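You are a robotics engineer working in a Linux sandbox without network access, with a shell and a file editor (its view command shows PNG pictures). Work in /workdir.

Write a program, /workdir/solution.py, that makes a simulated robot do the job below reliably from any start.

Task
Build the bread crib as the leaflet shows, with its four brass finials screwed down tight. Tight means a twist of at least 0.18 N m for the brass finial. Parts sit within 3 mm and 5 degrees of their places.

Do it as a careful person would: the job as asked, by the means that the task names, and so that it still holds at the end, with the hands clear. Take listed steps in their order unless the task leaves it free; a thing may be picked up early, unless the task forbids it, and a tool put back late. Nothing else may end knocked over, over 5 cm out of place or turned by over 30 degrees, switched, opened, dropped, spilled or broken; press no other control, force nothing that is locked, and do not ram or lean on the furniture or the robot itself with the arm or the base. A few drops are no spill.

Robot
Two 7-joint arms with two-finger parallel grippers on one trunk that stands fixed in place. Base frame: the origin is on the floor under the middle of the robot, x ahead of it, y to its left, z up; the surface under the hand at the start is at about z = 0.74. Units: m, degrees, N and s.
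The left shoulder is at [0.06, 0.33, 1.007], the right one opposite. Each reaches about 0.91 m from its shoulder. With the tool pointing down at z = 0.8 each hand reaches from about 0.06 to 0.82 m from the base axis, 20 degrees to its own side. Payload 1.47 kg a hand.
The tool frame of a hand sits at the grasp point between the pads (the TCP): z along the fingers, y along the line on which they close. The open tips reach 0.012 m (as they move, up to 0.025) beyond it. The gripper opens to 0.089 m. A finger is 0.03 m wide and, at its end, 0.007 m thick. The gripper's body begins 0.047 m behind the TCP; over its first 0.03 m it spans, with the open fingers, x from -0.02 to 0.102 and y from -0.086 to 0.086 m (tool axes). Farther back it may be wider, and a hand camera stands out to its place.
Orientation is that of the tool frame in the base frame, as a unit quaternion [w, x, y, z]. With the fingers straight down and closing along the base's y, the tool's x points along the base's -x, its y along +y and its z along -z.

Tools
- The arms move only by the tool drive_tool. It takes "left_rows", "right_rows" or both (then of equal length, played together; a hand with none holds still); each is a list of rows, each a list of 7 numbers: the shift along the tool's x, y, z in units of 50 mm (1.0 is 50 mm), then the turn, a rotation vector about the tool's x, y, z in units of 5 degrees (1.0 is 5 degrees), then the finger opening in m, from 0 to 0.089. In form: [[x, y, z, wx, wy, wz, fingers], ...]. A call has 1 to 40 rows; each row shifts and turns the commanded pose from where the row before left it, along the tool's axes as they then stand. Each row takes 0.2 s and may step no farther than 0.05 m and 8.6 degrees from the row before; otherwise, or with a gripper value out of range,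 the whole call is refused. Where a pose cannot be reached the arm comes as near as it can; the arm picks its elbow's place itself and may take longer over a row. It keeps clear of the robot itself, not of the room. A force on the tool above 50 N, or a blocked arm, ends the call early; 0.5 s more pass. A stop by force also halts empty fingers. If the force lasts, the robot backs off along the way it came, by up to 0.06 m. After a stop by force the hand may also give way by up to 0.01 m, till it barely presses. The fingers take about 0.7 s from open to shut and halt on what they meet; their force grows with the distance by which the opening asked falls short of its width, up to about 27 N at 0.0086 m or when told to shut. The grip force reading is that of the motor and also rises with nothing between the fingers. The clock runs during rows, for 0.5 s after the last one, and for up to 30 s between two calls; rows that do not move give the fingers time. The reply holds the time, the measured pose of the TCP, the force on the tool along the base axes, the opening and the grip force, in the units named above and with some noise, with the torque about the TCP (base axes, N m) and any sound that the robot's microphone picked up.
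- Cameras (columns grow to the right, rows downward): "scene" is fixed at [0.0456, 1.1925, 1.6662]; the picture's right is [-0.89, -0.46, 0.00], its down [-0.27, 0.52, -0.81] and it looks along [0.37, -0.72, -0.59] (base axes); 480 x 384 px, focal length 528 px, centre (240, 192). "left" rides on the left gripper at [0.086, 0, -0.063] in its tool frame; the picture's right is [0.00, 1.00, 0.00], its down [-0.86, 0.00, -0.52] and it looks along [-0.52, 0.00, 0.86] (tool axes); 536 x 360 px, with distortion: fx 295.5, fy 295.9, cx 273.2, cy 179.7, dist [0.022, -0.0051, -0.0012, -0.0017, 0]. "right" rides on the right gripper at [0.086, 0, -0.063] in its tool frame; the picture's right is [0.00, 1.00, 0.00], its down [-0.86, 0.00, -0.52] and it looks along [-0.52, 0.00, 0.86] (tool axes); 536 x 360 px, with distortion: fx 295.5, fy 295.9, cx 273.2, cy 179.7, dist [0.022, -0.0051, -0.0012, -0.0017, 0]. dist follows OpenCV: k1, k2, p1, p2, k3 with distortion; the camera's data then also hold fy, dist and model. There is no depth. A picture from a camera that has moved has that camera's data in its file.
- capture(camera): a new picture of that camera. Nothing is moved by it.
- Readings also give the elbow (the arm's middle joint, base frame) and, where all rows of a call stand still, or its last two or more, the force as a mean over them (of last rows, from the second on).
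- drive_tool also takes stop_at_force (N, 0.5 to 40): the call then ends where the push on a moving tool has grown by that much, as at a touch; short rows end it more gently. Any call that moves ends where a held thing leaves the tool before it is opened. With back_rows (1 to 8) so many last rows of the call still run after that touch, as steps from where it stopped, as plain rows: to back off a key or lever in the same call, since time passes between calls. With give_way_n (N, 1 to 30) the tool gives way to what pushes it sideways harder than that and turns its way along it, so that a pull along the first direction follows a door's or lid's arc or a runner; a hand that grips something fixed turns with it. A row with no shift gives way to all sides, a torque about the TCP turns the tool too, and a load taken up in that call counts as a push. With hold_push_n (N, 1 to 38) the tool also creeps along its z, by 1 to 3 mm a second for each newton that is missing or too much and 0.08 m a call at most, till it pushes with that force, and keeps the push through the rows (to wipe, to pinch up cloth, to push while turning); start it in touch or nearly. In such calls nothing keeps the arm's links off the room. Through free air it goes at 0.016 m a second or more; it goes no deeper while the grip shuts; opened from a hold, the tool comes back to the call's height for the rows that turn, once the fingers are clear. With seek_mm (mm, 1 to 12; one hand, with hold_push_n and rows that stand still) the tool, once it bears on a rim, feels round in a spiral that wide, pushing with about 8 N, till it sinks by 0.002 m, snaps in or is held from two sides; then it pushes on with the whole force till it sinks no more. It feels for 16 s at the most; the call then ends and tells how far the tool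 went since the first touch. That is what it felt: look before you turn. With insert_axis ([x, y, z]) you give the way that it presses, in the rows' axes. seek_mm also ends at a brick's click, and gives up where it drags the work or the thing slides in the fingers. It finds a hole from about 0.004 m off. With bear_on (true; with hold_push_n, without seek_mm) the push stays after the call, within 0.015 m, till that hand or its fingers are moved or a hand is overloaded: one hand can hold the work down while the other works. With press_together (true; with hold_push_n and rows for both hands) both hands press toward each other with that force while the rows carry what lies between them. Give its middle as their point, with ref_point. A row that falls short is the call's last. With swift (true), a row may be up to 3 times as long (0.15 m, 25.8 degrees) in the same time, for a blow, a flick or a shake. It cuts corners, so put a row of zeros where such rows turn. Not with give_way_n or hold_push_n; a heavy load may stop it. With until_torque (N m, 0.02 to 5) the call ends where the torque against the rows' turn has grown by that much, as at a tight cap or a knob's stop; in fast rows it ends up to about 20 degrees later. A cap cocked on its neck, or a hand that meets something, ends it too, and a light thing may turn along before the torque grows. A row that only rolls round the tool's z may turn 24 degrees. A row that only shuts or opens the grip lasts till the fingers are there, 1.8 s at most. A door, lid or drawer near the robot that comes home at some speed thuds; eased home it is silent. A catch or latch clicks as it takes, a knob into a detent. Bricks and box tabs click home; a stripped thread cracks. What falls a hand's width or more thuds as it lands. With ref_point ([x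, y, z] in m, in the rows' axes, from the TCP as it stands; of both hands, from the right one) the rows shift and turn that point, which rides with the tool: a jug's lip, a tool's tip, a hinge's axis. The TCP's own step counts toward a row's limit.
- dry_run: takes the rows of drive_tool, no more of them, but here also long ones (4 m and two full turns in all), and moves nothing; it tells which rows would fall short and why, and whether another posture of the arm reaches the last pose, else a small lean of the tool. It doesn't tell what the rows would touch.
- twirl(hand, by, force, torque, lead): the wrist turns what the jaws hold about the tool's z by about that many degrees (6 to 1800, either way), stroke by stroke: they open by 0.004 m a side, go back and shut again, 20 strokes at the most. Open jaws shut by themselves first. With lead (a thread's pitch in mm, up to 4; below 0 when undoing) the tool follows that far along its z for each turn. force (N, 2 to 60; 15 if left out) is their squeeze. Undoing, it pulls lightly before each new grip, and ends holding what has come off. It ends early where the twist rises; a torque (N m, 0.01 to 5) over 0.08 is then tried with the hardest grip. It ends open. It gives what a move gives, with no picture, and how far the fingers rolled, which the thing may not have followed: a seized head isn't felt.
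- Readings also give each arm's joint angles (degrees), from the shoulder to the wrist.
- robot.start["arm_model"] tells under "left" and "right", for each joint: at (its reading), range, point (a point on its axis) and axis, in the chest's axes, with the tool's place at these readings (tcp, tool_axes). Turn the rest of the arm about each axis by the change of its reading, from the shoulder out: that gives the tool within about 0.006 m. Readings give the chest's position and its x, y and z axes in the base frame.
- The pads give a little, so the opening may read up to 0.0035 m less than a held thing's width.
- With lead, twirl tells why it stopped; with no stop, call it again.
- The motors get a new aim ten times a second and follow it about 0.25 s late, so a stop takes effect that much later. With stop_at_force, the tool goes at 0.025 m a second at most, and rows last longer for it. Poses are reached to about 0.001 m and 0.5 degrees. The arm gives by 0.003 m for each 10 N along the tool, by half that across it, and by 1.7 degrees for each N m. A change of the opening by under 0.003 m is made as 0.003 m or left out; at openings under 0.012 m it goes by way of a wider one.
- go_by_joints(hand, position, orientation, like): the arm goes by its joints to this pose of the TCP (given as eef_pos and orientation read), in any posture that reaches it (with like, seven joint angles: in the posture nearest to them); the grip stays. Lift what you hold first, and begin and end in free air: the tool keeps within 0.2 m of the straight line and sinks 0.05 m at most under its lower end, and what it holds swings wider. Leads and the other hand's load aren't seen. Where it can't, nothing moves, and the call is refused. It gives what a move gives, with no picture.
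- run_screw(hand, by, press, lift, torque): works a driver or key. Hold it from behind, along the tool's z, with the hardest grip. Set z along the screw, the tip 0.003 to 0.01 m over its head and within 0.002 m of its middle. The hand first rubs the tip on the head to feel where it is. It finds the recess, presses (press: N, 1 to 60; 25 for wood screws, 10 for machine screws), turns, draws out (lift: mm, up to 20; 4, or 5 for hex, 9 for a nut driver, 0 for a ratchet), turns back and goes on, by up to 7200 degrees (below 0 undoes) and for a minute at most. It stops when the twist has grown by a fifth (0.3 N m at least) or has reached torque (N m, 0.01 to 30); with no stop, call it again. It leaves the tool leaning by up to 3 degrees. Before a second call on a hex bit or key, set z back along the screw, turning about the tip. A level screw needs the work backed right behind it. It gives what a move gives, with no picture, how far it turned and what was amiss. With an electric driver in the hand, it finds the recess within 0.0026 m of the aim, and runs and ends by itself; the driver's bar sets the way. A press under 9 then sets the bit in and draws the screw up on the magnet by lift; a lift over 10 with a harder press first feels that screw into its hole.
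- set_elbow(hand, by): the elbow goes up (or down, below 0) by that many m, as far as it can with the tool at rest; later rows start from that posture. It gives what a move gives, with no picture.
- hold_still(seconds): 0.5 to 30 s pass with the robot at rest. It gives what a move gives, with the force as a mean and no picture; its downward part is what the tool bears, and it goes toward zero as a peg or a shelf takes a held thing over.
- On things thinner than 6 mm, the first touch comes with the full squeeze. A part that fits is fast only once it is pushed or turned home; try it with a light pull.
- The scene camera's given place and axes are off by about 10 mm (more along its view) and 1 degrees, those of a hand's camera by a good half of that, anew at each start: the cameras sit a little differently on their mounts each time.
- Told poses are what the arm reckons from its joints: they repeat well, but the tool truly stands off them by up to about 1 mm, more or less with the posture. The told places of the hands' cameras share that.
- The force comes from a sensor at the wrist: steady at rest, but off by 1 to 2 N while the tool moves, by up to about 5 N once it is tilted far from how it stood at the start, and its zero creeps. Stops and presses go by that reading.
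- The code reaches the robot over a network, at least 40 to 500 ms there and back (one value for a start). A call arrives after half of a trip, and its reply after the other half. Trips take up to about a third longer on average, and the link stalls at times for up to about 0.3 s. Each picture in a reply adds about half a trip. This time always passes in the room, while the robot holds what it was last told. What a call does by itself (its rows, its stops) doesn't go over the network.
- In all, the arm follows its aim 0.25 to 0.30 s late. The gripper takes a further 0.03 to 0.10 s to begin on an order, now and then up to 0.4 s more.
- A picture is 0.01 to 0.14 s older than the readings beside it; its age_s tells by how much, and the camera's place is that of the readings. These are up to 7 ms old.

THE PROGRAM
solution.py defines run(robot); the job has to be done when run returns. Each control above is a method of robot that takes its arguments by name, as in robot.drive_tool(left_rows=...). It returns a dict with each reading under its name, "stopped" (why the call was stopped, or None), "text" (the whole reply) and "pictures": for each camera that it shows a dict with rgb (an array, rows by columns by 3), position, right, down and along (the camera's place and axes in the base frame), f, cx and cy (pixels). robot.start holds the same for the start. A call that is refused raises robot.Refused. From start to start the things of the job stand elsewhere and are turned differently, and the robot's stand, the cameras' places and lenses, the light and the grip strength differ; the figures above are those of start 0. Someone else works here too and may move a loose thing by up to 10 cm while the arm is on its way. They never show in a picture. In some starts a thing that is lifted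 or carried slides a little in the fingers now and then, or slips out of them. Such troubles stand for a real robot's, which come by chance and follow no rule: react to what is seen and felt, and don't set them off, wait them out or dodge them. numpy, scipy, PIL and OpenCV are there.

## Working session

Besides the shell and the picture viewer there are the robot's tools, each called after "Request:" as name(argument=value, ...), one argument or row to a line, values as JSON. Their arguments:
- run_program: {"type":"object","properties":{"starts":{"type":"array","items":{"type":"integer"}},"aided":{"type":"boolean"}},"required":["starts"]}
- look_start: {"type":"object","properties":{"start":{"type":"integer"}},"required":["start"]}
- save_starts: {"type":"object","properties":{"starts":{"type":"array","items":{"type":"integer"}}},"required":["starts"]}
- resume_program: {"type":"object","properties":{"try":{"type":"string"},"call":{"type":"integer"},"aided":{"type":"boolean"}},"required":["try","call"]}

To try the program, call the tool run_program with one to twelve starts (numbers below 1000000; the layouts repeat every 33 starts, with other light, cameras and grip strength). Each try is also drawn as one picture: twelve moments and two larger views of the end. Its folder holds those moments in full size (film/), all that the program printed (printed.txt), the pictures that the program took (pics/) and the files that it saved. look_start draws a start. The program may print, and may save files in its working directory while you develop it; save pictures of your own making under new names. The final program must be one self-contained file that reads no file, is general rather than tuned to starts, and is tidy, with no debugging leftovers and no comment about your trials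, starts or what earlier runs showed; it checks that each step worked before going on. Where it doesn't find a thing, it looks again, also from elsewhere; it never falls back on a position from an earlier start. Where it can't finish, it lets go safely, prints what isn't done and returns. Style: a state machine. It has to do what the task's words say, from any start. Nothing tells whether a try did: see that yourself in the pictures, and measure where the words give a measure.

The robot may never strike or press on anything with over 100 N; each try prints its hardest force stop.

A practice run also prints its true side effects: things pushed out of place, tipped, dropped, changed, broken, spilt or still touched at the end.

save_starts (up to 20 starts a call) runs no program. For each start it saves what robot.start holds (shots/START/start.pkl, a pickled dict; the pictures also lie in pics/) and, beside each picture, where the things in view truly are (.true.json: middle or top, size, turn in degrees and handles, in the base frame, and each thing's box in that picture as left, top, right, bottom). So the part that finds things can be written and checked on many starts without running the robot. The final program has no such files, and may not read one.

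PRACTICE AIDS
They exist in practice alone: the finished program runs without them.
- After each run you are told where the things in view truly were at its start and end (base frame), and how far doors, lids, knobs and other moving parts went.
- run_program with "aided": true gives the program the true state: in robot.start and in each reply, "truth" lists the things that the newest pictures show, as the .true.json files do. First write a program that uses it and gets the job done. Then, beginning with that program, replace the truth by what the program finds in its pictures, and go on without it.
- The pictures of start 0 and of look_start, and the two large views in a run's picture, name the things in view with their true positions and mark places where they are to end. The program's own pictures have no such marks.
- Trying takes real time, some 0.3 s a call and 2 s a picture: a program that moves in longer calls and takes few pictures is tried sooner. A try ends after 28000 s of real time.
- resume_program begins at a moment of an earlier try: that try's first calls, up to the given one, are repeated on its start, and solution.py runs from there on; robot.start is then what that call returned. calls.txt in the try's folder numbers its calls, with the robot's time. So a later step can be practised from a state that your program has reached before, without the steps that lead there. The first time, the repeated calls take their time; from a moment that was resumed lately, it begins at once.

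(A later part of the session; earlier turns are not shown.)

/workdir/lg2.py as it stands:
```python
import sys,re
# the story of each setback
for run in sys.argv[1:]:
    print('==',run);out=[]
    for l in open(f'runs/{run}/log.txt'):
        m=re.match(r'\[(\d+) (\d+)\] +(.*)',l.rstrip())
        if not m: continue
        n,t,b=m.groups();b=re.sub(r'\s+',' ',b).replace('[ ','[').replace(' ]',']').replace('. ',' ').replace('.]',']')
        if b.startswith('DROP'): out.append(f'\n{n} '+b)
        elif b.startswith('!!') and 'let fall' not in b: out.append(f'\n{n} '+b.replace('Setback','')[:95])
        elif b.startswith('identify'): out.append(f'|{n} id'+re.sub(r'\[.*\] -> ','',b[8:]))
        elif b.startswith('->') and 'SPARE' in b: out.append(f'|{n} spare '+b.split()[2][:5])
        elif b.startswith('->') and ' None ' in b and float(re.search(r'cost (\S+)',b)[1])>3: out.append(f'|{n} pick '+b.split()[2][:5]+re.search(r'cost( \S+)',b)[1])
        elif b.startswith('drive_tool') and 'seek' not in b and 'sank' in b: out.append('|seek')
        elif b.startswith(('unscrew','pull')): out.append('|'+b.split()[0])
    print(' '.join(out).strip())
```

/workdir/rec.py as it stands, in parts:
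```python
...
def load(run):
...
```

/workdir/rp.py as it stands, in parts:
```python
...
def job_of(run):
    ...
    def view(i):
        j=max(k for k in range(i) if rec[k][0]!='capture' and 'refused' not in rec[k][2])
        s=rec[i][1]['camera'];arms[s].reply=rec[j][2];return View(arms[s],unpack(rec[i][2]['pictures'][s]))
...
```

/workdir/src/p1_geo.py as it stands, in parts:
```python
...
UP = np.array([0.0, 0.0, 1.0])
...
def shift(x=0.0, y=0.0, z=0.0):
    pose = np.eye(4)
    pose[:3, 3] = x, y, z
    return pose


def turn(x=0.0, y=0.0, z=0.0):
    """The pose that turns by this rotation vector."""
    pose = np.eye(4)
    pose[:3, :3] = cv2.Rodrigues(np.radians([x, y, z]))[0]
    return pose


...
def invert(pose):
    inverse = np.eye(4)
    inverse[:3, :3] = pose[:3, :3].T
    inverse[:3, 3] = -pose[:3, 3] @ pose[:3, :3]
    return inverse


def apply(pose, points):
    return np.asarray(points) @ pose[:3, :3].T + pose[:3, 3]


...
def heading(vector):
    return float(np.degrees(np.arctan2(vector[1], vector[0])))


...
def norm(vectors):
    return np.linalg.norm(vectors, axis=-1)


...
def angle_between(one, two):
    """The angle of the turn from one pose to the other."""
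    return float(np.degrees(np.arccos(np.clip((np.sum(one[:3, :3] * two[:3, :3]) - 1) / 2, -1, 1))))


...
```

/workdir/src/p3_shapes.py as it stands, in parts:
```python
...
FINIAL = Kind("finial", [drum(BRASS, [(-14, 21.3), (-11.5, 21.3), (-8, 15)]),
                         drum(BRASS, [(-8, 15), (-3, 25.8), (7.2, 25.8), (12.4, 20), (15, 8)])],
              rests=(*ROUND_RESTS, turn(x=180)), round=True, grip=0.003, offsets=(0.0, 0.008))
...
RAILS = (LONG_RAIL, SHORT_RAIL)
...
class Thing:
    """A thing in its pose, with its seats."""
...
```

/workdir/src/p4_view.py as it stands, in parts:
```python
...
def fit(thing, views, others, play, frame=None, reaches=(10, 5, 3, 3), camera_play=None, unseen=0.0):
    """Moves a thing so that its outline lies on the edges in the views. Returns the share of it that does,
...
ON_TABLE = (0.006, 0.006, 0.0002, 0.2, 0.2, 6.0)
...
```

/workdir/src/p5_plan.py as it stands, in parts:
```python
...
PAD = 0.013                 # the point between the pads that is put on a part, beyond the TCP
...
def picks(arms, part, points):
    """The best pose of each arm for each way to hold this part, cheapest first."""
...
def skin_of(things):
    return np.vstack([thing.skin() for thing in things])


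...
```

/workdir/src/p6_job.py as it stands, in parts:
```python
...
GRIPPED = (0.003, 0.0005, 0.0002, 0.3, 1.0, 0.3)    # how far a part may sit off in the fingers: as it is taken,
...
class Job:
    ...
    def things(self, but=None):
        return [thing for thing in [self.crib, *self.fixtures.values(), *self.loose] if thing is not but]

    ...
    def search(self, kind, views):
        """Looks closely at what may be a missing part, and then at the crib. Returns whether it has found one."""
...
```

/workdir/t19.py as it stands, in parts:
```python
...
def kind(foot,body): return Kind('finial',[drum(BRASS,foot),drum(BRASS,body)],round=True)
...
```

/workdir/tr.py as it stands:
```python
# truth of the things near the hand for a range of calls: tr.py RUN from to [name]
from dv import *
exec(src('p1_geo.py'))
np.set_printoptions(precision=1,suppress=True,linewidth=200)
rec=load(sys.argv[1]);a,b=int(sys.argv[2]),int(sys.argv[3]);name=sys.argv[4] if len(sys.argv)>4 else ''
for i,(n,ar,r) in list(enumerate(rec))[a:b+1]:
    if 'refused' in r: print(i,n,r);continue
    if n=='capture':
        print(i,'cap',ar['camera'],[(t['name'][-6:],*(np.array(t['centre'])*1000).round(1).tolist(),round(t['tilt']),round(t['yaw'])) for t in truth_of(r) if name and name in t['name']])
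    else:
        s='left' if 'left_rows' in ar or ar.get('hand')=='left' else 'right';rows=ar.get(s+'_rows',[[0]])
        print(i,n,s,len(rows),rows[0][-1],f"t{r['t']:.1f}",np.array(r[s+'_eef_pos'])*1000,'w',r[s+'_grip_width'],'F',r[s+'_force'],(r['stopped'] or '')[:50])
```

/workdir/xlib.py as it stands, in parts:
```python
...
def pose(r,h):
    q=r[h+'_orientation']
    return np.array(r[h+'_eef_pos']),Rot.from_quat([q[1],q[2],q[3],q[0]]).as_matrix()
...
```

```bash
cd /workdir && awk '/finial/{f=1} f' runs/030_start63/log.txt | sed -n 1,400p | grep -n "" | sed -n '/screw/,$p' | head -120 | cut -c1-190
```

```text
298:[384 1002] screw left w 0.0257
299:[385 1009]     stroke 36 [3.4, -0.5, -3.6] [0.0, -0.18, 0.03] 0.9011 
300:[389 1019]     stroke 12 [-2.4, 1.3, -0.1] [0.08, -0.09, 0.03] 0.9003 
301:[393 1027]     stroke 12 [-2.4, 1.2, 0.1] [-0.05, -0.17, -0.02] 0.8991 
302:[397 1036]     stroke 12 [-2.5, 2.9, 0.1] [0.14, -0.07, 0.01] 0.8984 
303:[401 1044]     stroke 12 [-2.0, 4.1, 0.7] [-0.08, -0.16, 0.03] 0.8983 
304:[405 1052]     stroke 12 [-0.2, 2.7, 0.0] [-0.05, -0.17, -0.02] 0.8975 
305:[409 1060]     stroke 12 [-2.5, 2.7, -0.1] [-0.17, -0.17, 0.01] 0.8961 
306:[413 1068]     stroke 12 [-0.8, 0.2, -0.2] [-0.13, -0.14, -0.07] 0.8963 stopped in row 9 (
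307:[415 1072] tighten left w 0.0340
308:[423 1089]     -> right finial cost 0.5 open 0.045 [ 680. -235.  770.] [-7.9  0.  -0. ] None cpu 1
309:[427 1102]     fit  finial 0.78 [-0.1 -0.   0. ] [ 0.  -0.  -0.2]
310:[428 1110]     lower False h -0.6 e [-0.4 -0.5 -0.6] [0.1 0.1 0.3] F [0.4, 0.1, -0.3] J [-4, 6]
311:[430 1111]     fit held finial 0.37 [0.3 0.  0. ] [-0.  0. -0.]
312:[430 1111] carry right w 0.0257
313:[432 1120]     -> right finial cost 1.7 open 0.045 [555. 102. 894.] [142.   -0.    0.1] crib cpu 0
314:[433 1120]     fit held finial 0.49 [-0.   0.1  0.3] [-0.   0.1 -0. ]
315:[433 1120]     fit  base 0.76 [ 1.7  3.6 -0. ] [0.  0.  0.9]
316:[434 1122]     lower False h 20.3 e [ 0.1  0.3 -0.7] [-0.2 -0.1  0.2] F [0.6, 0.3, -0.5] J [19, -136]
317:[435 1122]     fit held finial 0.42 [-0.  -0.3  0.5] [-0. -0.  0.]
318:[435 1122]     fit  base 0.74 [ 0.1 -0.1  0. ] [ 0.  0. -0.]
319:[436 1127]     lower True h 6.9 e [-0.1 -0.3  0. ] [-0.2 -0.1  0.2] F [0.4, 0.1, 0.2] J [19, -136]
320:[436 1127] screw right w 0.0257
321:[437 1134]     stroke 36 [0.9, 0.2, -2.8] [-0.02, 0.09, -0.01] 0.8989 
322:[441 1143]     stroke 12 [-0.4, 2.4, 0.0] [-0.06, 0.11, 0.02] 0.898 
323:[445 1152]     stroke 12 [-0.8, 2.2, 0.1] [-0.06, 0.08, 0.02] 0.8972 
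324:[449 1160]     stroke 12 [-0.7, 2.1, 0.0] [-0.03, 0.05, 0.02] 0.8963 
325:[453 1168]     stroke 12 [-1.4, 1.8, 0.0] [-0.05, 0.06, 0.02] 0.8951 
326:[457 1177]     stroke 12 [0.5, 1.1, 0.5] [-0.13, 0.04, -0.03] 0.8949 
327:[461 1185]     stroke 12 [0.0, 1.0, 0.3] [-0.04, 0.0, 0.02] 0.8939 
328:[465 1193]     stroke 12 [-1.0, -0.6, 0.2] [0.01, 0.04, -0.24] 0.8937 stopped in row 9 (
329:[467 1196] tighten right w 0.0340
330:[475 1215]     -> right finial cost 0.5 open 0.045 [ 519. -242.  770.] [-9.8 -0.   0. ] None cpu 1
331:[477 1223]     fit  finial 0.76 [ 0.3 -0.   0. ] [ 0.  -0.  -0.4]
332:[478 1231]     lower False h -0.6 e [ 0.1 -0.6 -0.6] [-0.2  0.5  0.5] F [0.4, -0.2, 0.3] J [-5, 8]
333:[480 1232]     fit held finial 0.24 [1.5 0.2 0. ] [-0. -0. -0.]
334:[480 1232] carry right w 0.0257
335:[481 1241]     -> right finial cost 3.0 open 0.045 [349. 128. 894.] [146.3   0.    0. ] crib cpu 0
336:[482 1241]     fit held finial 0.55 [ 0.  -0.3 -1.6] [-0.  0. -0.]
337:[482 1241]     fit  base 0.80 [ 0.7 -0.1 -0. ] [ 0.  -0.  -0.3]
338:[483 1243]     lower False h 21.2 e [-0.1  0.1  0.2] [-0.   0.4  0. ] F [0.7, -0.2, -0.6] J [25, -140]
339:[484 1243]     fit held finial 0.28 [-0.  -0.1  2.3] [-0.   0.1 -0. ]
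340:[484 1243]     fit  base 0.80 [ 0.1  0.2 -0. ] [ 0. -0.  0.]
341:[485 1247]     lower True h 6.5 e [ 0.6 -0.2  0. ] [-0.   0.3 -0. ] F [0.3, -0.5, 0.4] J [24, -140]
342:[485 1247] screw right w 0.0257
343:[486 1255]     stroke 36 [-1.2, 2.1, -2.9] [-0.03, 0.02, 0.02] 0.8989 
344:[490 1263]     stroke 12 [-0.4, 2.2, 0.2] [-0.02, 0.05, 0.01] 0.898 
345:[494 1272]     stroke 12 [-1.2, 1.7, 0.1] [0.06, 0.06, 0.02] 0.8971 
346:[498 1280]     stroke 12 [-2.8, 1.4, -0.1] [-0.05, -0.02, 0.02] 0.8963 
347:[502 1288]     stroke 12 [-2.2, 1.2, 0.1] [0.03, 0.06, 0.01] 0.8956 
348:[506 1296]     stroke 12 [-1.8, 0.9, 0.3] [0.1, -0.08, 0.02] 0.8946 
349:[510 1305]     stroke 12 [-2.6, 1.7, 0.1] [0.02, -0.13, 0.01] 0.8942 
350:[514 1312]     stroke 12 [1.0, 0.4, 0.6] [0.0, 0.09, -0.2] 0.8936 stopped in row 9 (
351:[516 1316] tighten right w 0.0337
352:[524 1332]     -> right finial cost 0.5 open 0.045 [ 520. -314.  767.] [29.3  0.   0. ] None cpu 48
353:[526 1369]     fit  finial 0.91 [-1.2 -0.1  0. ] [ 0. -0. -1.]
354:[527 1378]     lower False h -1.0 e [-0.2 -0.4 -1. ] [-0.2  0.2  0.2] F [0.4, -0.1, 0.4] J [-6, -31]
355:[529 1380]     fit held finial 0.60 [-0.3 -0.1  0. ] [ 0.  -0.1 -0. ]
356:[529 1380] carry right w 0.0257
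357:[530 1384]     -> right finial cost 12.9 open 0.045 [645.   5. 766.] [15.2  0.   0.1] SPARE cpu 0
358:[531 1384]     fit held finial 0.29 [ 0.  -0.1  2.2] [-0. -0. -0.]
359:[532 1392]     lower False h 9.3 e [ 0.7 -0.2 -0.7] [-0.2 -0.1  0. ] F [0.5, -0.6, -0.4] J [4, -13]
360:[533 1392]     fit held finial 0.30 [-0.  -0.1 -0.1] [ 0. -0. -0.]
361:[534 1395]     lower True h 2.1 e [0.9 0.3 0. ] [-0.2 -0.   0. ] F [0.4, 0.1, 0.4] J [4, -13]
362:[534 1395] release right w 0.0257
363:[537 1398]     fit  finial 0.91 [ 4.1 -3.5 -0. ] [ 0.  -0.   0.5]
364:[537 1398]     -> left finial cost 3.8 open 0.045 [634. -14. 770.] [-103.6   29.2    7. ] None cpu 10
365:[540 1424]     fit  finial 0.91 [0.5 1.4 0. ] [-0.   0.  -0.5]
366:[541 1433]     lower False h 0.3 e [-0.  -1.7  0.3] [-0.3 -0.   0.3] F [-0.4, 1.3, 0.0] J [7, -70]
367:[543 1434]     fit held finial 0.13 [0.6 0.1 0. ] [ 0.  -0.1  0. ]
368:[543 1434] carry left w 0.0257
369:[544 1442]     -> left finial cost 7.7 open 0.045 [ 564. -129.  771.] [72.3 57.2 18.3] SPARE cpu 0
370:[545 1442]     fit held finial 0.21 [ 0.   0.1 -1. ] [ 0.  -0.1 -0. ]
371:[546 1450]     lower False h 10.2 e [ 1.  -0.4  0.2] [-0.3  0.1  0.1] F [-0.4, 1.2, -0.8] J [-19, 122]
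372:[547 1450]     fit held finial 0.21 [ 0.1 -0.  -3.3] [-0.  -0.1  0. ]
373:[548 1454]     lower True h -2.2 e [ 0.9 -1.3  0. ] [ 0.1 -0.5  0.3] F [-0.7, 1.5, 0.3] J [-19, 123]
374:[548 1454] release left w 0.0257
375:[551 1457]     fit  finial 1.00 [-0.8 -2.1 -0. ] [ 0.  -0.  -0.1]
376:[551 1457]     -> left finial cost 0.5 open 0.045 [ 579. -122.  770.] [-9.1  0.   0. ] None cpu 1
377:[553 1464]     fit  finial 0.80 [-0.6 -0.1 -0. ] [-0.  -0.   0.7]
378:[554 1472]     lower False h 0.8 e [ 0.  -0.1  0.8] [ 0.1  0.1 -0.1] F [-0.4, 1.5, -0.2] J [10, -4]
379:[556 1474]     fit held finial 0.31 [ 2.9 -0.   0. ] [-0.  0. -0.]
380:[556 1474] carry left w 0.0257
381:[557 1481]     -> left finial cost 1.2 open 0.045 [568. 212. 895.] [136.7   0.    0. ] crib cpu 0
382:[558 1481]     fit held finial 0.26 [-0.   0.  -0.1] [-0.   0.1  0. ]
383:[558 1481]     fit  base 0.81 [-2.4 -0.2  0.1] [-0.   0.  -0.5]
384:[559 1484]     lower False h 21.3 e [-0.1 -0.2  0.3] [-0.  -0.   0.2] F [-0.8, 1.6, -0.9] J [-19, 133]
385:[560 1484]     fit held finial 0.43 [-0. -0.  0.] [ 0.   0.1 -0. ]
386:[560 1484]     fit  base 0.80 [-0.2 -0.1  0.1] [-0.  0. -0.]
387:[561 1488]     lower True h 5.1 e [0.3 0.7 0. ] [-0.  -0.2  0.3] F [-0.8, 1.6, -1.5] J [-19, 133]
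388:[561 1488] screw left w 0.0257
389:[562 1496]     stroke 36 [-3.4, 4.2, 2.0] [-0.1, -0.04, 0.0] 0.9042 
390:[563 1497]     drive_tool None ['heard: thud'] {'heard': 'thud'}
391:[565 1502] !! screw Setback('the finial is not on its rod')
392:[565 1502] recover left w 0.0000
393:[567 1504] survey left w 0.0119
394:[594 1552]     fit  base 0.87 [-0.3  2.   0. ] [ 0.  -0.   0.7]
395:[605 1588]     fit  finial 0.51 [-0.  -0.   0.2] [-0.  0.  1.]
396:[605 1588]     fit  finial 0.53 [0.9 0.3 0. ] [-0.   0.  -0.5]
397:[605 1588]     identify finial 0.61 [509. 159. 776.] -> [509.9 158.7 776.4] lean 90 yaw 39
398:[605 1588]      [('base', 458, 171, 0), ('leaflet', 889, 65, 0), ('rack', 590, 379, 0), ('finial', 510, 159, 90)]
399:[605 1588]     -> right finial cost 0.5 open 0.045 [360. 234. 894.] [-8.2  0.   0.1] None cpu 7
400:[608 1624]     fit  finial 0.54 [-0.2 -1.3  0. ] [-0.  -0.  -0.4]
```

```bash
cd /workdir && python lg2.py 030_start80 028_start34; grep -n "rail" runs/030_start80/log.txt | head -50 | cut -c1-170; cat rp.py; cat t22.py
```

```text
== 030_start80
238 !! press ('the long rail does not lie in its seat') |276 id long rail 0.97 [523.2 270.5 862.2] lean 4 yaw -18 |325 pick short 8.6 |332 spare short |465 spare finia |532 spare finia
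== 028_start34
245 !! press ('the long rail does not lie in its seat') |282 id long rail 0.41 [554.4 -31.5 850.5] lean 27 yaw -82 |282 pick long 3.1 
287 !! grasp ('the fingers did not close on the long rail') |325 id long rail 0.32 [558.3 -33.4 834] lean 34 yaw -85 |325 pick long 5.5 
327 !! approach ('the long rail is not where it was') |368 id long rail 0.40 [555 -31.8 846.9] lean 31 yaw -83 |368 pick long 4.1 |385 pick long 6.0 |543 spare finia |599 pick finia 3.5 |607 spare finia
12:[51 118]      [('base', 554, 206, 0), ('leaflet', 954, 202, 0), ('rack', 640, 432, 0), ('spindle', 614, 499, 0), ('spindle', 666, 499, 0), ('spindle', 614, 454, 0), ('
193:[215 575]     -> left long rail cost 0.6 open 0.044 [757. 310. 768.] [-86.5  -0.   -0. ] None cpu 2
194:[218 592]     fit  long rail 1.00 [-0.  -0.5  0. ] [ 0. -0. -0.]
196:[221 602]     fit held long rail 0.38 [ 2.8 -0.   0.1] [-0.   0.3  0. ]
198:[222 607]     -> left long rail cost 0.4 open 0.044 [572. 255. 876.] [-9.7  0.1 -0.2] crib cpu 0
199:[223 607]     fit held long rail 0.23 [ 0.   0.1 -1.1] [ 0.   0.2 -0. ]
202:[225 610]     fit held long rail 0.13 [ 0.  -0.3  1.1] [-0.   0.2 -0. ]
212:[238 646] !! press Setback('the long rail does not lie in its seat')
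216:[265 696]     fit  long rail 0.89 [-0.2 -0.1  0.3] [ 0.1 -0.  -0.1]
217:[265 696]     fit  short rail 0.91 [ 0.2 -0.   0.3] [0. 0. 0.]
218:[265 696]     fit  short rail 0.94 [ 0.1 -0.2  0.3] [ 0.1 -0.   0. ]
223:[276 736]     fit  long rail 0.40 [-0.5  0.  -0.6] [-0.  -0.1  0.8]
224:[276 736]     fit  long rail 0.41 [0.2 0.2 0. ] [-0.  -0.1  0.7]
225:[276 736]     identify long rail 0.97 [512. 276. 872.] -> [523.2 270.5 862.2] lean 4 yaw -18
226:[276 736]      [('base', 555, 206, 0), ('leaflet', 953, 201, 0), ('rack', 640, 432, 0), ('long rail', 815, 293, 0), ('short rail', 753, 86, 0), ('short rail', 832, 22
227:[276 736]     -> left long rail cost 0.8 open 0.044 [522. 271. 880.] [-11.1  -0.1   4.5] None cpu 1
228:[278 750]     fit  long rail 0.92 [0.1 0.2 0. ] [ 0. -0.  0.]
230:[281 756]     fit held long rail 0.86 [ 0.4 -0.3  0.1] [ 0. -0.  0.]
232:[282 758]     -> left long rail cost 0.4 open 0.044 [571. 255. 875.] [-9.8  0.1  0.1] crib cpu 0
233:[283 758]     fit held long rail 0.61 [-0.1  0.2 -0.4] [0. 0. 0.]
236:[285 761]     fit held long rail 0.57 [-0.1  0.   0.4] [0.  0.1 0. ]
243:[292 780]     -> left long rail cost 3.0 open 0.044 [811. 293. 770.] [-86.8   0.6  12.1] None cpu 1
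244:[294 785]     fit  long rail 1.00 [-0.3 -0.6  0. ] [0.  0.  0.2]
246:[298 798]     fit held long rail 0.72 [ 0.  -0.5  1.1] [-0.  -0.1  0.1]
248:[299 803]     -> left long rail cost 0.4 open 0.044 [538. 155. 877.] [1.9 0.1 0.2] crib cpu 0
249:[300 803]     fit held long rail 0.73 [-0.2  0.9  0.2] [ 0.   0.1 -0.2]
252:[302 806]     fit held long rail 0.82 [-0.1 -0.1  0.3] [-0.   0.2  0.1]
259:[309 825]     -> left short rail cost 1.8 open 0.044 [751.  86. 768.] [-71.4   1.9   5.6] None cpu 2
260:[311 831]     fit  short rail 1.00 [-0.1 -0.6  0. ] [ 0.  0. -0.]
262:[314 841]     fit held short rail 0.82 [-0.1  0.1  1.2] [ 0.   0.2 -0. ]
264:[315 849]     -> left short rail cost 0.4 open 0.044 [654. 174. 877.] [86.8 -0.1  0.1] crib cpu 0
265:[316 849]     fit held short rail 0.69 [ 0.  -0.2 -0.4] [0.  0.2 0.1]
268:[318 852]     fit held short rail 0.71 [-0.   0.  -0.4] [0.  0.1 0. ]
275:[325 872]     -> left short rail cost 8.6 open 0.033 [819.  51. 774.] [-62.8  -9.2  24.3] None cpu 14
276:[327 891]     fit  short rail 0.98 [-0.3 -0.3  0. ] [ 0. -0.  0.]
278:[331 902]     fit held short rail 0.18 [0.  0.2 0.1] [ 0.  -0.2 -0.1]
280:[332 910]     -> left short rail cost 3.6 open 0.044 [611.   0. 776.] [31.1 10.4 17.3] SPARE cpu 0
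281:[333 910]     fit held short rail 0.24 [-0.   0.3 -0.9] [ 0.   0.  -0.1]
283:[335 918]     fit held short rail 0.34 [-0.1  0.3 -0.1] [ 0.   0.1 -0.1]
286:[339 925]     fit  short rail 1.00 [2.7 0.1 0. ] [ 0.   0.  -0.8]
287:[339 925]     -> right short rail cost 0.5 open 0.044 [643.   0. 767.] [-30.4   0.   -0. ] None cpu 1
288:[342 941]     fit  short rail 1.00 [0.  1.1 0. ] [-0.   0.   0.1]
290:[345 951]     fit held short rail 0.74 [ 0.2 -0.7  0. ] [0.  0.4 0.1]
292:[346 956]     -> right short rail cost 0.4 open 0.044 [457. 238. 877.] [16.7 -0.2 -0.3] crib cpu 0
293:[347 956]     fit held short rail 0.64 [-0.  -0.  -0.3] [ 0.   0.1 -0.1]
296:[349 960]     fit held short rail 0.62 [-0.   0.2  0.4] [ 0.   0.  -0.1]
419:[602 1660]     fit  long rail 0.98 [ 0.1  0.  -0.1] [0. 0. 0.]
420:[602 1660]     fit  long rail 0.96 [0.1 0.1 0.2] [ 0. -0. -0.]
421:[602 1660]     fit  short rail 0.95 [ 0.2 -0.   0.1] [0.  0.  0.1]
422:[602 1660]     fit  short rail 0.93 [0.1 0.2 0.1] [ 0. -0.  0.]
# job with the calibration of a recorded run, and views of any of its pictures
from dv import *
exec(src('p1_geo.py','p2_arm.py','p3_shapes.py','p4_view.py','p5_plan.py','p6_job.py'))
np.set_printoptions(precision=1,suppress=True,linewidth=200)
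def job_of(run):
    rec=load(run);r=R();r.start=rec[0][2];job=Job(r);arms={a.side:a for a in job.arms}
    def view(i):
        j=max(k for k in range(i) if rec[k][0]!='capture' and 'refused' not in rec[k][2])
        s=rec[i][1]['camera'];arms[s].reply=rec[j][2];return View(arms[s],unpack(rec[i][2]['pictures'][s]))
    caps=[i for i,c in enumerate(rec) if c[0]=='capture'];vs=[view(i) for i in caps[:22]]
    for k in (0,6): vs[k].arm.table_colour=table_colour(vs[k:k+6])
    rounds=[vs[12:17],vs[17:22]];job.look_round=lambda *a:rounds.pop(0)
    job.find_crib(vs[:12]);job.find_the_rest(vs[:12])
    return job,rec,view,caps
import glob,re,sys,numpy as np
from collections import defaultdict
np.set_printoptions(precision=2,suppress=True,linewidth=200)
S=defaultdict(list);H=defaultdict(list)
for d in sorted(sum([glob.glob(f'runs/{a}_*') for a in sys.argv[1:]],[])):
    L=open(d+'/log.txt').read().split('\n')
    for i,l in enumerate(L):
        if '] carry' in l and (f:=re.search(r'fit held (.*?) (-?\d\S+) \[ *(\S+)',L[i-1])):
            nxt=[float(m[1]) for x in L[i:i+8] if (m:=re.search(r'fit held .*? (-?\d\S+) \[',x))][:2]
            cost=[re.search(r'cost (\S+)',x)[1] for x in L[i-6:i] if '->' in x and 'cost' in x]
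            if len(nxt)==2: S[f[1]].append((float(f[2]),float(f[3]),*nxt,d[-2:]+l.split()[0],cost))
            k=f[1]
        if '] release' in l and 'lower' in L[i-1] and 'base' in L[i+1]: H[k].append(float(re.search(r' h (\S+)',L[i-1])[1]))
for k,v in S.items():
    a=np.array([x[:4] for x in v]);print(k,len(a));print(np.percentile(a,[0,2,10,50,90,98,100],axis=0).T,'\n h',np.percentile(H[k] or [0],[0,2,10,50,90,95,98,100]))
    if k!='finial': print([x for x in v if x[0]<.3 or abs(x[1])>1.7])
```

```bash
cd /workdir && cat t18.py; nproc; free -g | head -2; python - <<'E'
import glob,re,numpy as np
np.set_printoptions(precision=2,suppress=True,linewidth=200)
v=[]
for d in sorted(sum([glob.glob(f'runs/{a}_*') for a in ('028','029','030')],[])):
    L=open(d+'/log.txt').read().split('\n')
    for i,l in enumerate(L):
        if '] carry' in l and (f:=re.search(r'fit held (\w+ rail) (-?\d\S+) \[ *(\S+)',L[i-1])):
            nxt=[float(m[1]) for x in L[i:i+8] if (m:=re.search(r'fit held .*? (-?\d\S+) \[',x))][:2]
            cost=[re.search(r'cost (\S+)',x)[1] for x in L[i-6:i] if '->' in x and 'cost' in x]
            v.append((float(f[2]),float(f[3]),nxt,f[1],d[5:]+l.split()[0],cost,'SPARE' in L[i+1]))
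print(len(v))
for x in sorted(v)[:22]: print(x)
E
```

```text
from rp import *
import re,glob,pickle
for d in sorted(glob.glob('runs/0[01]*')):
    try: T=[t for n,a,r in load(d[5:]) for t in truth_of(r) if 'finial' in t['name']]
    except Exception: continue
    if T: print(d,T[0]);break
# collect the grasp views and the views from above of upright finials
out=[]
for d in sorted(glob.glob('runs/030*')):
    run=d[5:];job,rec,view,caps=job_of(run);L=open(f'runs/{run}/log.txt').read().split('\n')
    for i,l in enumerate(L):
        if re.search(r'\] screw ',l):
            j=max(k for k in range(i) if '] carry' in L[k]);n=caps.index(int(L[j][1:].split()[0]))
            vs=[view(caps[n+k]) for k in (-1,0,1,2)]
            out.append(dict(run=run,n=caps[n],pics=[unpack(rec[caps[n+k]][2]['pictures'][vs[0].arm.side]) for k in (-1,0,1,2)],tools=[v.tool for v in vs],err=vs[0].arm.camera_error,col=vs[0].arm.table_colour,crib=job.crib.pose,
                 widths=[rec[caps[n+k]-1][2][vs[0].arm.side+'_grip_width'] for k in (-1,0,1,2)]))
pickle.dump(out,open('/tmp/fin.pkl','wb'));print(len(out))
2
               total        used        free      shared  buff/cache   available
Mem:               3           0           3           0           0           3
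158
(0.07, -0.0, [0.23, 0.17], 'short rail', '028_start43[272', ['7.0'], False)
(0.11, 0.1, [0.56, 0.42], 'long rail', '030_start61[237', ['4.0'], False)
(0.12, -0.0, [0.32, 0.3], 'long rail', '028_start42[237', ['6.5'], False)
(0.16, 0.0, [0.13, 0.06], 'long rail', '028_start34[373', ['4.1'], False)
(0.18, 0.0, [0.24, 0.34], 'short rail', '030_start80[331', ['8.6'], True)
(0.3, 0.2, [0.7, 0.88], 'short rail', '030_start58[272', ['3.6'], False)
(0.32, -0.0, [0.24, 0.2], 'long rail', '029_start50[235', ['6.8'], False)
(0.34, 0.0, [0.53, 0.8], 'long rail', '028_start34[391', ['6.0'], False)
(0.34, 0.1, [0.55, 0.65], 'short rail', '030_start64[275', ['5.4'], False)
(0.36, -0.1, [0.69, 0.32], 'short rail', '030_start65[288', ['2.5'], False)
(0.38, 2.8, [0.23, 0.13], 'long rail', '030_start80[221', ['0.6'], False)
(0.39, -0.0, [0.32, 0.22], 'short rail', '030_start87[334', ['9.1'], True)
(0.42, -0.0, [0.52, 0.7], 'long rail', '029_start51[292', ['0.5'], False)
(0.42, 0.2, [0.79, 0.53], 'short rail', '028_start44[390', ['3.8'], False)
(0.43, 0.2, [0.69, 0.87], 'short rail', '029_start48[269', ['3.5'], False)
(0.44, -0.0, [0.61, 0.5], 'long rail', '029_start54[241', ['4.0'], False)
(0.47, 0.0, [0.44, 0.53], 'short rail', '029_start54[306', ['8.6'], True)
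(0.49, -0.0, [0.54, 0.6], 'long rail', '030_start58[235', ['3.0'], False)
(0.5, -0.3, [0.68, 0.72], 'short rail', '030_start59[442', ['3.2'], True)
(0.51, -0.6, [0.48, 0.53], 'short rail', '028_start43[254', ['0.5'], False)
(0.54, 0.1, [0.65, 0.76], 'long rail', '030_start57[264', ['5.9'], False)
(0.56, -0.1, [0.59, 0.7], 'long rail', '028_start43[237', ['3.4'], False)
```

```bash
cd /workdir && cat > t23.py <<'E'
from rp import *
import re,glob,pickle
for d in sorted(glob.glob('runs/030*'))[::-1]:
    run=d[5:];job,rec,view,caps=job_of(run);L=open(f'runs/{run}/log.txt').read().split('\n')
    job.loose=[p for p in job.loose if p.kind in (*RAILS,FINIAL)]
    for s in job.seats[:12]: s.filled=True
    for i,l in enumerate(L):
        if '] carry' in l and (f:=re.search(r'fit held (\w+ rail) (-?\d\S+)',L[i-1])):
            n=caps.index(int(l[1:].split()[0]))
            for a in job.arms: a.part=None
            v0=view(caps[n-1]);v=view(caps[n]);arm=v.arm
            c=[p for p in job.loose if p.kind.name==f[1]]
            if not c: continue
            part=min(c,key=lambda p:norm((p.pose-v.tool)[:3,3]))
            if fit(part,[v0],job.things(but=part),ON_TABLE)<0.6: continue
            ms=picks([arm],part,skin_of([part]))
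            if not ms: continue
            m=min(ms,key=lambda m:norm((m.tool-v.tool)[:3,3])*1000+angle_between(m.tool,v.tool))
            held,found=Thing(part.kind,m.hold.copy()),invert(v.tool)@part.pose
            held.pose[[0,2],3]=found[[0,2],3];job.loose.remove(part);arm.part=held
            v=view(caps[n]);swung=angle_between(found,held.pose)
            frame = shift(*apply(v.tool, PAD * UP)) @ turn(z=heading(v.tool[:3, 1]) - 90)
            sh=[]
            offs=np.arange(-104,105,13)
            for o in offs:
                p=v.held[0];p.pose=v.tool@held.pose@shift(o/1000)
                sh.append(fit(p,[v],job.things(),GRIPPED,frame=frame,reaches=(16,8,4,3)))
            sh=np.array(sh);print(run,caps[n],f[1],f[2],f'swung {swung:.0f} own {sh[8]:.2f} best other {np.delete(sh,8).max():.2f} at',np.delete(offs,8)[np.delete(sh,8).argmax()],flush=True)
E
timeout 560 python t23.py
```

```text
030_start87 238 long rail 0.89 swung 12 own 0.51 best other 0.56 at 52
030_start87 317 short rail 0.88 swung 0 own 0.88 best other 0.45 at 104
030_start87 334 short rail 0.39 swung 17 own 0.44 best other 0.19 at -91
030_start80 221 long rail 0.38 swung 0 own 0.38 best other 0.90 at -52
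030_start80 298 long rail 0.72 swung 12 own 0.41 best other 0.44 at 52
030_start80 314 short rail 0.82 swung 6 own 0.74 best other 0.29 at 104
030_start80 331 short rail 0.18 swung 17 own 0.20 best other 0.11 at 52
030_start65 237 long rail 0.81 swung 0 own 0.81 best other 0.73 at 52
030_start65 253 long rail 0.86 swung 0 own 0.86 best other 0.78 at 52
030_start65 272 short rail 0.75 swung 0 own 0.78 best other 0.35 at 104
030_start65 288 short rail 0.36 swung 6 own 0.60 best other 0.29 at 104
030_start64 222 long rail 0.86 swung 6 own 0.47 best other 0.47 at 52
030_start64 238 long rail 0.85 swung 0 own 0.85 best other 0.85 at 52
030_start64 256 short rail 0.91 swung 12 own 0.64 best other 0.41 at 104
030_start64 275 short rail 0.34 swung 12 own 0.51 best other 0.27 at 52
030_start63 261 long rail 0.77 swung 0 own 0.62 best other 0.63 at 52
030_start63 278 long rail 0.88 swung 6 own 0.46 best other 0.48 at 52
030_start63 296 short rail 0.91 swung 0 own 0.91 best other 0.41 at 104
030_start63 313 short rail 0.92 swung 0 own 0.92 best other 0.27 at 104
030_start62 221 long rail 0.68 swung 0 own 0.68 best other 0.68 at 52
030_start62 237 long rail 0.79 swung 0 own 0.88 best other 0.87 at 52
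030_start62 254 short rail 0.83 swung 0 own 0.92 best other 0.35 at -104
030_start62 272 short rail 0.95 swung 0 own 0.95 best other 0.39 at 104
030_start61 220 long rail 0.90 swung 0 own 0.90 best other 0.86 at -52
030_start61 237 long rail 0.11 swung 12 own 0.50 best other 0.49 at -52
030_start61 255 short rail 0.88 swung 0 own 0.86 best other 0.27 at 104
030_start61 273 short rail 0.91 swung 6 own 0.68 best other 0.27 at 52
030_start60 221 long rail 0.78 swung 0 own 0.90 best other 0.86 at 52
030_start60 237 long rail 0.88 swung 0 own 0.88 best other 0.83 at 52
030_start60 253 short rail 0.94 swung 0 own 0.94 best other 0.52 at -104
030_start60 271 short rail 0.68 swung 12 own 0.48 best other 0.26 at 104
030_start59 221 long rail 0.73 swung 0 own 0.76 best other 0.81 at -52
030_start59 237 long rail 0.90 swung 6 own 0.56 best other 0.47 at 52
030_start59 255 short rail 0.84 swung 0 own 0.81 best other 0.53 at 104
030_start59 442 short rail 0.50 swung 0 own 0.50 best other 0.07 at -78
030_start58 218 long rail 0.87 swung 0 own 0.87 best other 0.87 at 52
030_start58 235 long rail 0.49 swung 12 own 0.66 best other 0.66 at 52
030_start58 253 short rail 0.81 swung 0 own 0.86 best other 0.28 at 104
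030_start58 272 short rail 0.30 swung 12 own 0.42 best other 0.31 at -104
030_start57 247 long rail 0.62 swung 6 own 0.55 best other 0.37 at 52
030_start57 264 long rail 0.54 swung 17 own 0.56 best other 0.40 at 52
030_start57 282 short rail 0.78 swung 0 own 0.80 best other 0.36 at -104
030_start57 300 short rail 0.80 swung 0 own 0.80 best other 0.51 at 104
030_start56 220 long rail 0.91 swung 0 own 0.91 best other 0.79 at 52
030_start56 236 long rail 0.87 swung 6 own 0.64 best other 0.38 at 52
030_start56 253 short rail 0.81 swung 0 own 0.83 best other 0.26 at 104
030_start56 270 short rail 0.85 swung 0 own 0.92 best other 0.36 at -104
```

```bash
cd /workdir && python - <<'E'
import glob,re,numpy as np
v=[]
for d in sorted(sum([glob.glob(f'runs/{a}_*') for a in ('02[3-9]','030')],[])):
    L=open(d+'/log.txt').read().split('\n');k=None
    for i,l in enumerate(L):
        if (f:=re.search(r'fit held (.*?) (-?\d\S+) \[',l)): k=f[1]
        if '] release' in l and 'lower' in L[i-1] and 'base' in L[i+1] and 'rail' in k:
            h=float(re.search(r' h (\S+)',L[i-1])[1]);j=i+3;p=[]
            while 'lower' in L[j]: p.append(float(re.search(r' h (\S+)',L[j])[1]));j+=1
            v.append((h,k,d[5:],l.split()[0],p,'!!' in L[j]))
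print(len(v))
for x in sorted(v)[::-1][:30]: print(x)
E
sed -n 196,213p runs/030_start80/log.txt | cut -c1-160
```

```text
[221 602]     fit held long rail 0.38 [ 2.8 -0.   0.1] [-0.   0.3  0. ]
[221 602] carry left w 0.0239
[222 607]     -> left long rail cost 0.4 open 0.044 [572. 255. 876.] [-9.7  0.1 -0.2] crib cpu 0
[223 607]     fit held long rail 0.23 [ 0.   0.1 -1.1] [ 0.   0.2 -0. ]
[223 607]     fit  base 0.88 [ 1.2 -0.6  0. ] [-0.  -0.   0.1]
[224 610]     lower False h 37.0 e [ 0.2 -0.6  0. ] [ 0.  -0.3  0.3] F [-0.1, 0.7, -0.9] J [-2, -9]
[225 610]     fit held long rail 0.13 [ 0.  -0.3  1.1] [-0.   0.2 -0. ]
[225 610]     fit  base 0.86 [-0.1 -0.1  0. ] [-0. -0.  0.]
[226 616]     lower True h 9.7 e [0.3 0.2 0. ] [ 0.  -0.2  0.2] F [0.0, 0.5, 0.0] J [-2, -10]
[226 616] release left w 0.0239
[229 619]     fit  base 0.79 [-0.1  0.  -0. ] [-0.  -0.  -0.2]
[229 619] press left w 0.0443
[232 627]     lower True h 8.9 e [1.2 0.1 0. ] [ 0.1 -0.5  0.5] F [-0.3, 0.4, 1.5] J [-2, 0]
[234 633]     lower True h 12.2 e [3.  0.1 0. ] [ 0.  -0.9  0.2] F [-1.3, 0.7, 1.6] J [-1, 0]
[236 639]     lower True h 5.2 e [0.  0.7 0. ] [-0.2 -0.2 -0. ] F [-0.8, 0.3, 0.9] J [-2, 0]
[238 646]     lower True h 8.8 e [0.1 0.6 0. ] [-0.3 -0.4  0.5] F [-0.8, 0.6, 1.1] J [-1, 0]
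[238 646] !! press Setback('the long rail does not lie in its seat')
[238 646] recover left w 0.0000Traceback (most recent call last):
  File "<stdin>", line 4, in <module>
FileNotFoundError: [Errno 2] No such file or directory: 'runs/023_start15/log.txt'
```

```bash
cd /workdir && python - <<'E'
import glob,re,numpy as np
v=[]
for d in sorted(glob.glob(f'runs/0[23]*/log.txt')):
    L=open(d).read().split('\n')+['']*5;k=''
    for i,l in enumerate(L):
        if (f:=re.search(r'fit held (.*?) (-?\d\S+) \[',l)): k=f[1]
        if '] release' in l and 'lower' in L[i-1] and 'base' in L[i+1] and 'rail' in k:
            h=float(re.search(r' h (\S+)',L[i-1])[1]);j=i+3;p=[]
            while 'lower' in L[j]: p.append(float(re.search(r' h (\S+)',L[j])[1]));j+=1
            v.append((h,k,d[5:-8],l.split()[0],p,'!!' in L[j]))
print(len(v))
for x in sorted(v)[::-1][:22]: print(x)
E
```

```text
188
(11.2, 'long rail', '029_start50', '[240', [-0.1], False)
(9.7, 'short rail', '028_start40', '[276', [-0.2], False)
(9.7, 'long rail', '030_start80', '[226', [8.9, 12.2, 5.2, 8.8], True)
(9.6, 'long rail', '028_start34', '[233', [9.8, 5.9, 6.9, 10.2], True)
(9.1, 'long rail', '029_start51', '[297', [-0.8], False)
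(6.4, 'long rail', '027_start1', '[341', [-0.3], False)
(4.5, 'short rail', '028_start42', '[278', [-1.2], False)
(4.2, 'long rail', '028_start34', '[379', [0.1], False)
(3.0, 'long rail', '028_start43', '[242', [-1.0], False)
(2.4, 'short rail', '030_start64', '[261', [0.0], False)
(2.4, 'long rail', '028_start34', '[396', [0.4], False)
(2.1, 'short rail', '022_start11', '[227', [0.2], False)
(2.0, 'long rail', '028_start36', '[225', [0.3], False)
(1.8, 'short rail', '029_start51', '[330', [-0.8], False)
(1.8, 'long rail', '030_start56', '[241', [-0.4], False)
(1.6, 'long rail', '030_start61', '[225', [-0.3], False)
(1.6, 'long rail', '030_start57', '[269', [-0.0], False)
(1.5, 'long rail', '030_start61', '[242', [-0.1], False)
(1.5, 'long rail', '027_start1', '[325', [-0.1], False)
(1.3, 'short rail', '029_start55', '[277', [-0.6], False)
(1.3, 'short rail', '028_start43', '[259', [-1.5], False)
(1.3, 'long rail', '030_start63', '[283', [-0.3], False)
```

```bash
cd /workdir && python - <<'E'
import glob,re,numpy as np
v=[]
for d in sorted(glob.glob(f'runs/0[23]*/log.txt')):
    L=open(d).read().split('\n')
    for i,l in enumerate(L):
        if '] carry' in l and (f:=re.search(r'fit held (\w+ rail) (-?\d\S+) \[ *(\S+)',L[i-1])):
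            nxt=[float(m[1]) for x in L[i:i+8] if (m:=re.search(r'fit held .*? (-?\d\S+) \[',x))][:2]
            cost=[re.search(r'cost (\S+)',x)[1] for x in L[i-6:i] if '->' in x and 'cost' in x]
            v.append((abs(float(f[3])),float(f[2]),nxt,f[1],d[5:-8]+l.split()[0],cost))
for x in sorted(v)[::-1][:10]: print(x)
E
cp -r src bak/src_ctx8
```

```text
(2.8, 0.38, [0.23, 0.13], 'long rail', '030_start80[221', ['0.6'])
(1.6, 0.45, [0.25, 0.28], 'long rail', '021_start17[324', ['4.1'])
(1.4, 0.66, [0.58, 0.52], 'long rail', '029_start53[219', ['0.6'])
(1.1, 0.84, [0.66, 0.62], 'short rail', '029_start45[268', ['0.5'])
(1.1, 0.77, [0.57, 0.68], 'short rail', '029_start45[284', ['2.5'])
(1.1, 0.43, [0.1, 0.12], 'short rail', '027_start6[519', ['6.3'])
(1.0, 0.89, [0.68, 0.79], 'long rail', '021_start17[262', ['1.1'])
(1.0, 0.83, [0.81, 0.78], 'short rail', '027_start22[423', ['0.5'])
(1.0, 0.77, [0.66, 0.6], 'long rail', '030_start63[261', ['0.6'])
(0.9, 0.9, [0.64, 0.78], 'long rail', '030_start61[220', ['0.6'])
```

```bash
cd /workdir && grep -n -B16 -A3 "^\[233 " runs/028_start34/log.txt | head -30| cut -c1-160
```

```text
187-[217 591]     fit  base 0.91 [-0.2  0.1  0. ] [0. 0. 0.]
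188-[218 601]     lower True h 0.8 e [ 1.5 -0.2  0. ] [ 0.2 -0.1  0. ] F [-0.2, 0.4, 0.8] J [0, 84]
189-[218 601] release right w 0.0256
190-[221 604]     fit  base 0.86 [0.7 0.1 0. ] [0.  0.  0.2]
191-[221 604]     fit  post 0.98 [ 0.6 -0.1  0. ] [ 0.   0.  -0.3]
192-[221 604]     -> left long rail cost 0.6 open 0.044 [725. 162. 767.] [-75.4  -0.    0.1] None cpu 1
193-[225 619]     fit  long rail 1.00 [-0.6  0.6  0. ] [-0.  0. -0.]
194-[226 628]     lower False h -2.6 e [ 0.4  0.7 -2.6] [-0.1  0.1 -0. ] F [-0.3, -0.6, 0.6] J [10, -72]
195-[228 630]     fit held long rail 0.83 [-0.4  0.   0. ] [0.  0.1 0.1]
196-[228 630] carry left w 0.0239
197-[229 635]     -> left long rail cost 0.4 open 0.044 [539.  18. 873.] [-47.1   0.2  -0. ] crib cpu 0
198-[230 635]     fit held long rail 0.62 [-0.1 -0.  -0.2] [0.  0.3 0.1]
199-[230 635]     fit  base 0.87 [-0.6 -0.1 -0. ] [-0.  0.  0.]
200-[231 638]     lower False h 37.2 e [ 0.1 -0.1  0.2] [-0.2 -0.  -0. ] F [0.0, -0.6, -0.4] J [15, -43]
201-[232 638]     fit held long rail 0.63 [-0.1 -0.1  0.6] [0.  0.3 0.2]
202-[232 638]     fit  base 0.85 [-0.2  0.1  0. ] [-0.  0. -0.]
203:[233 645]     lower True h 9.6 e [1. 0. 0.] [ 0.1 -0.   0.2] F [-0.3, -0.7, 1.2] J [14, -42]
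204:[233 645] release left w 0.0239
205-[236 648]     fit  base 0.83 [ 0.3 -0.   0.1] [-0.  0.  0.]
206-[236 648] press left w 0.0445
207-[239 658]     lower True h 9.8 e [ 2.8 -1.6  0. ] [-0.1 -0.3 -0.1] F [-0.2, -0.3, 2.0] J [9, 3]
```

```bash
cd /workdir && ls runs/030_start80 shots | head -60; grep -m1 "'base'" runs/030_start80/log.txt | grep -o "('long rail[^)]*)"; grep -m1 "'base'" runs/028_start34/log.txt | grep -o "('long rail[^)]*)"; for s in 14 1; do python - <<E
import json,glob
for f in glob.glob('shots/$s/pics/*scene*.true.json'):
    j=json.load(open(f));j=j if isinstance(j,list) else j.get('things',j)
    print([(t['centre'],t.get('yaw')) for t in j if 'long' in t['name']])
E
done; python tr.py 030_start80 215 222;  python tr.py 028_start34 221 229
```

```text
runs/030_start80:
calls.txt
film
film.png
log.txt
pics
printed.txt
record.pkl
solution.py

shots:
0
1
10
11
12
13
14
15
16
17
18
19
2
20
21
22
23
24
25
26
27
28
29
3
30
31
32
4
5
6
7
8
9
('long rail', 757, 310, 0)
('long rail', 816, 293, 0)
('long rail', 725, 162, 0)
('long rail', 849, 306, 0)
[([0.757, 0.309, 0.748], -88.0), ([0.815, 0.292, 0.748], -89.0)]
[([0.724, 0.163, 0.748], 90.0), ([0.848, 0.307, 0.748], 89.0)]
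215 cap right []
216 drive_tool right 38 0.04528184396503217 t585.8 [ 295.2 -606.6 1079.8] w 0.0456 F [0.0, -0.2, -0.4] 
217 drive_tool left 26 0.044 t591.7 [754.2 310.6 936.8] w 0.0428 F [-0.1, 0.3, -0.4] 
218 cap left []
219 drive_tool left 39 0.044 t600.7 [756.2 310.4 766.7] w 0.0428 F [-0.1, 0.5, -0.3] 
220 drive_tool left 1 0.0 t602.1 [756.9 310.4 767.3] w 0.0239 F [-0.5, 0.5, 1.9] 
221 cap left []
222 drive_tool left 20 0.0 t607.3 [571.2 255.4 934.6] w 0.0239 F [0.0, 0.7, -0.8] 
221 cap right []
222 drive_tool right 22 0.04528184396503217 t610.8 [ 293.1 -605.8 1080.3] w 0.0456 F [0.1, 0.5, 0.3] 
223 set_elbow right 1 0 t612.5 [ 293.5 -605.6 1080.1] w 0.0456 F [-0.1, 0.6, 0.2] 
224 drive_tool left 28 0.044 t619.0 [723.5 160.9 935.5] w 0.0448 F [-0.1, -0.5, 0.5] 
225 cap left []
226 drive_tool left 39 0.044 t628.4 [724.6 163.6 764.7] w 0.0448 F [-0.3, -0.6, 0.6] 
227 drive_tool left 1 0.0 t630.3 [724.7 163.6 765.2] w 0.0239 F [-0.1, -0.7, 1.4] 
228 cap left []
229 drive_tool left 16 0.0 t635.1 [538.7  19.  932.5] w 0.0239 F [-0.1, -0.4, -0.5] 
```

```bash
cd /workdir && cat t14.py; python t14.py 030_start80 218 229
```

```text
from rp import *
import sys
job,rec,view,caps=job_of(sys.argv[1])
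a,b=int(sys.argv[2]),int(sys.argv[3])
ims=[np.clip(view(i).rgb[:,:,::-1],0,255).astype(np.uint8) for i in caps if a<=i<=b]
print(len(ims),job.crib.pose[:3,3],heading(job.crib.pose[:3,0]))
while len(ims)%3: ims.append(ims[0]*0)
cv2.imwrite('view/a.png',np.vstack([np.hstack(ims[i:i+3]) for i in range(0,len(ims),3)]))
5 [0.6 0.2 0.8] -18.723102205189274
```

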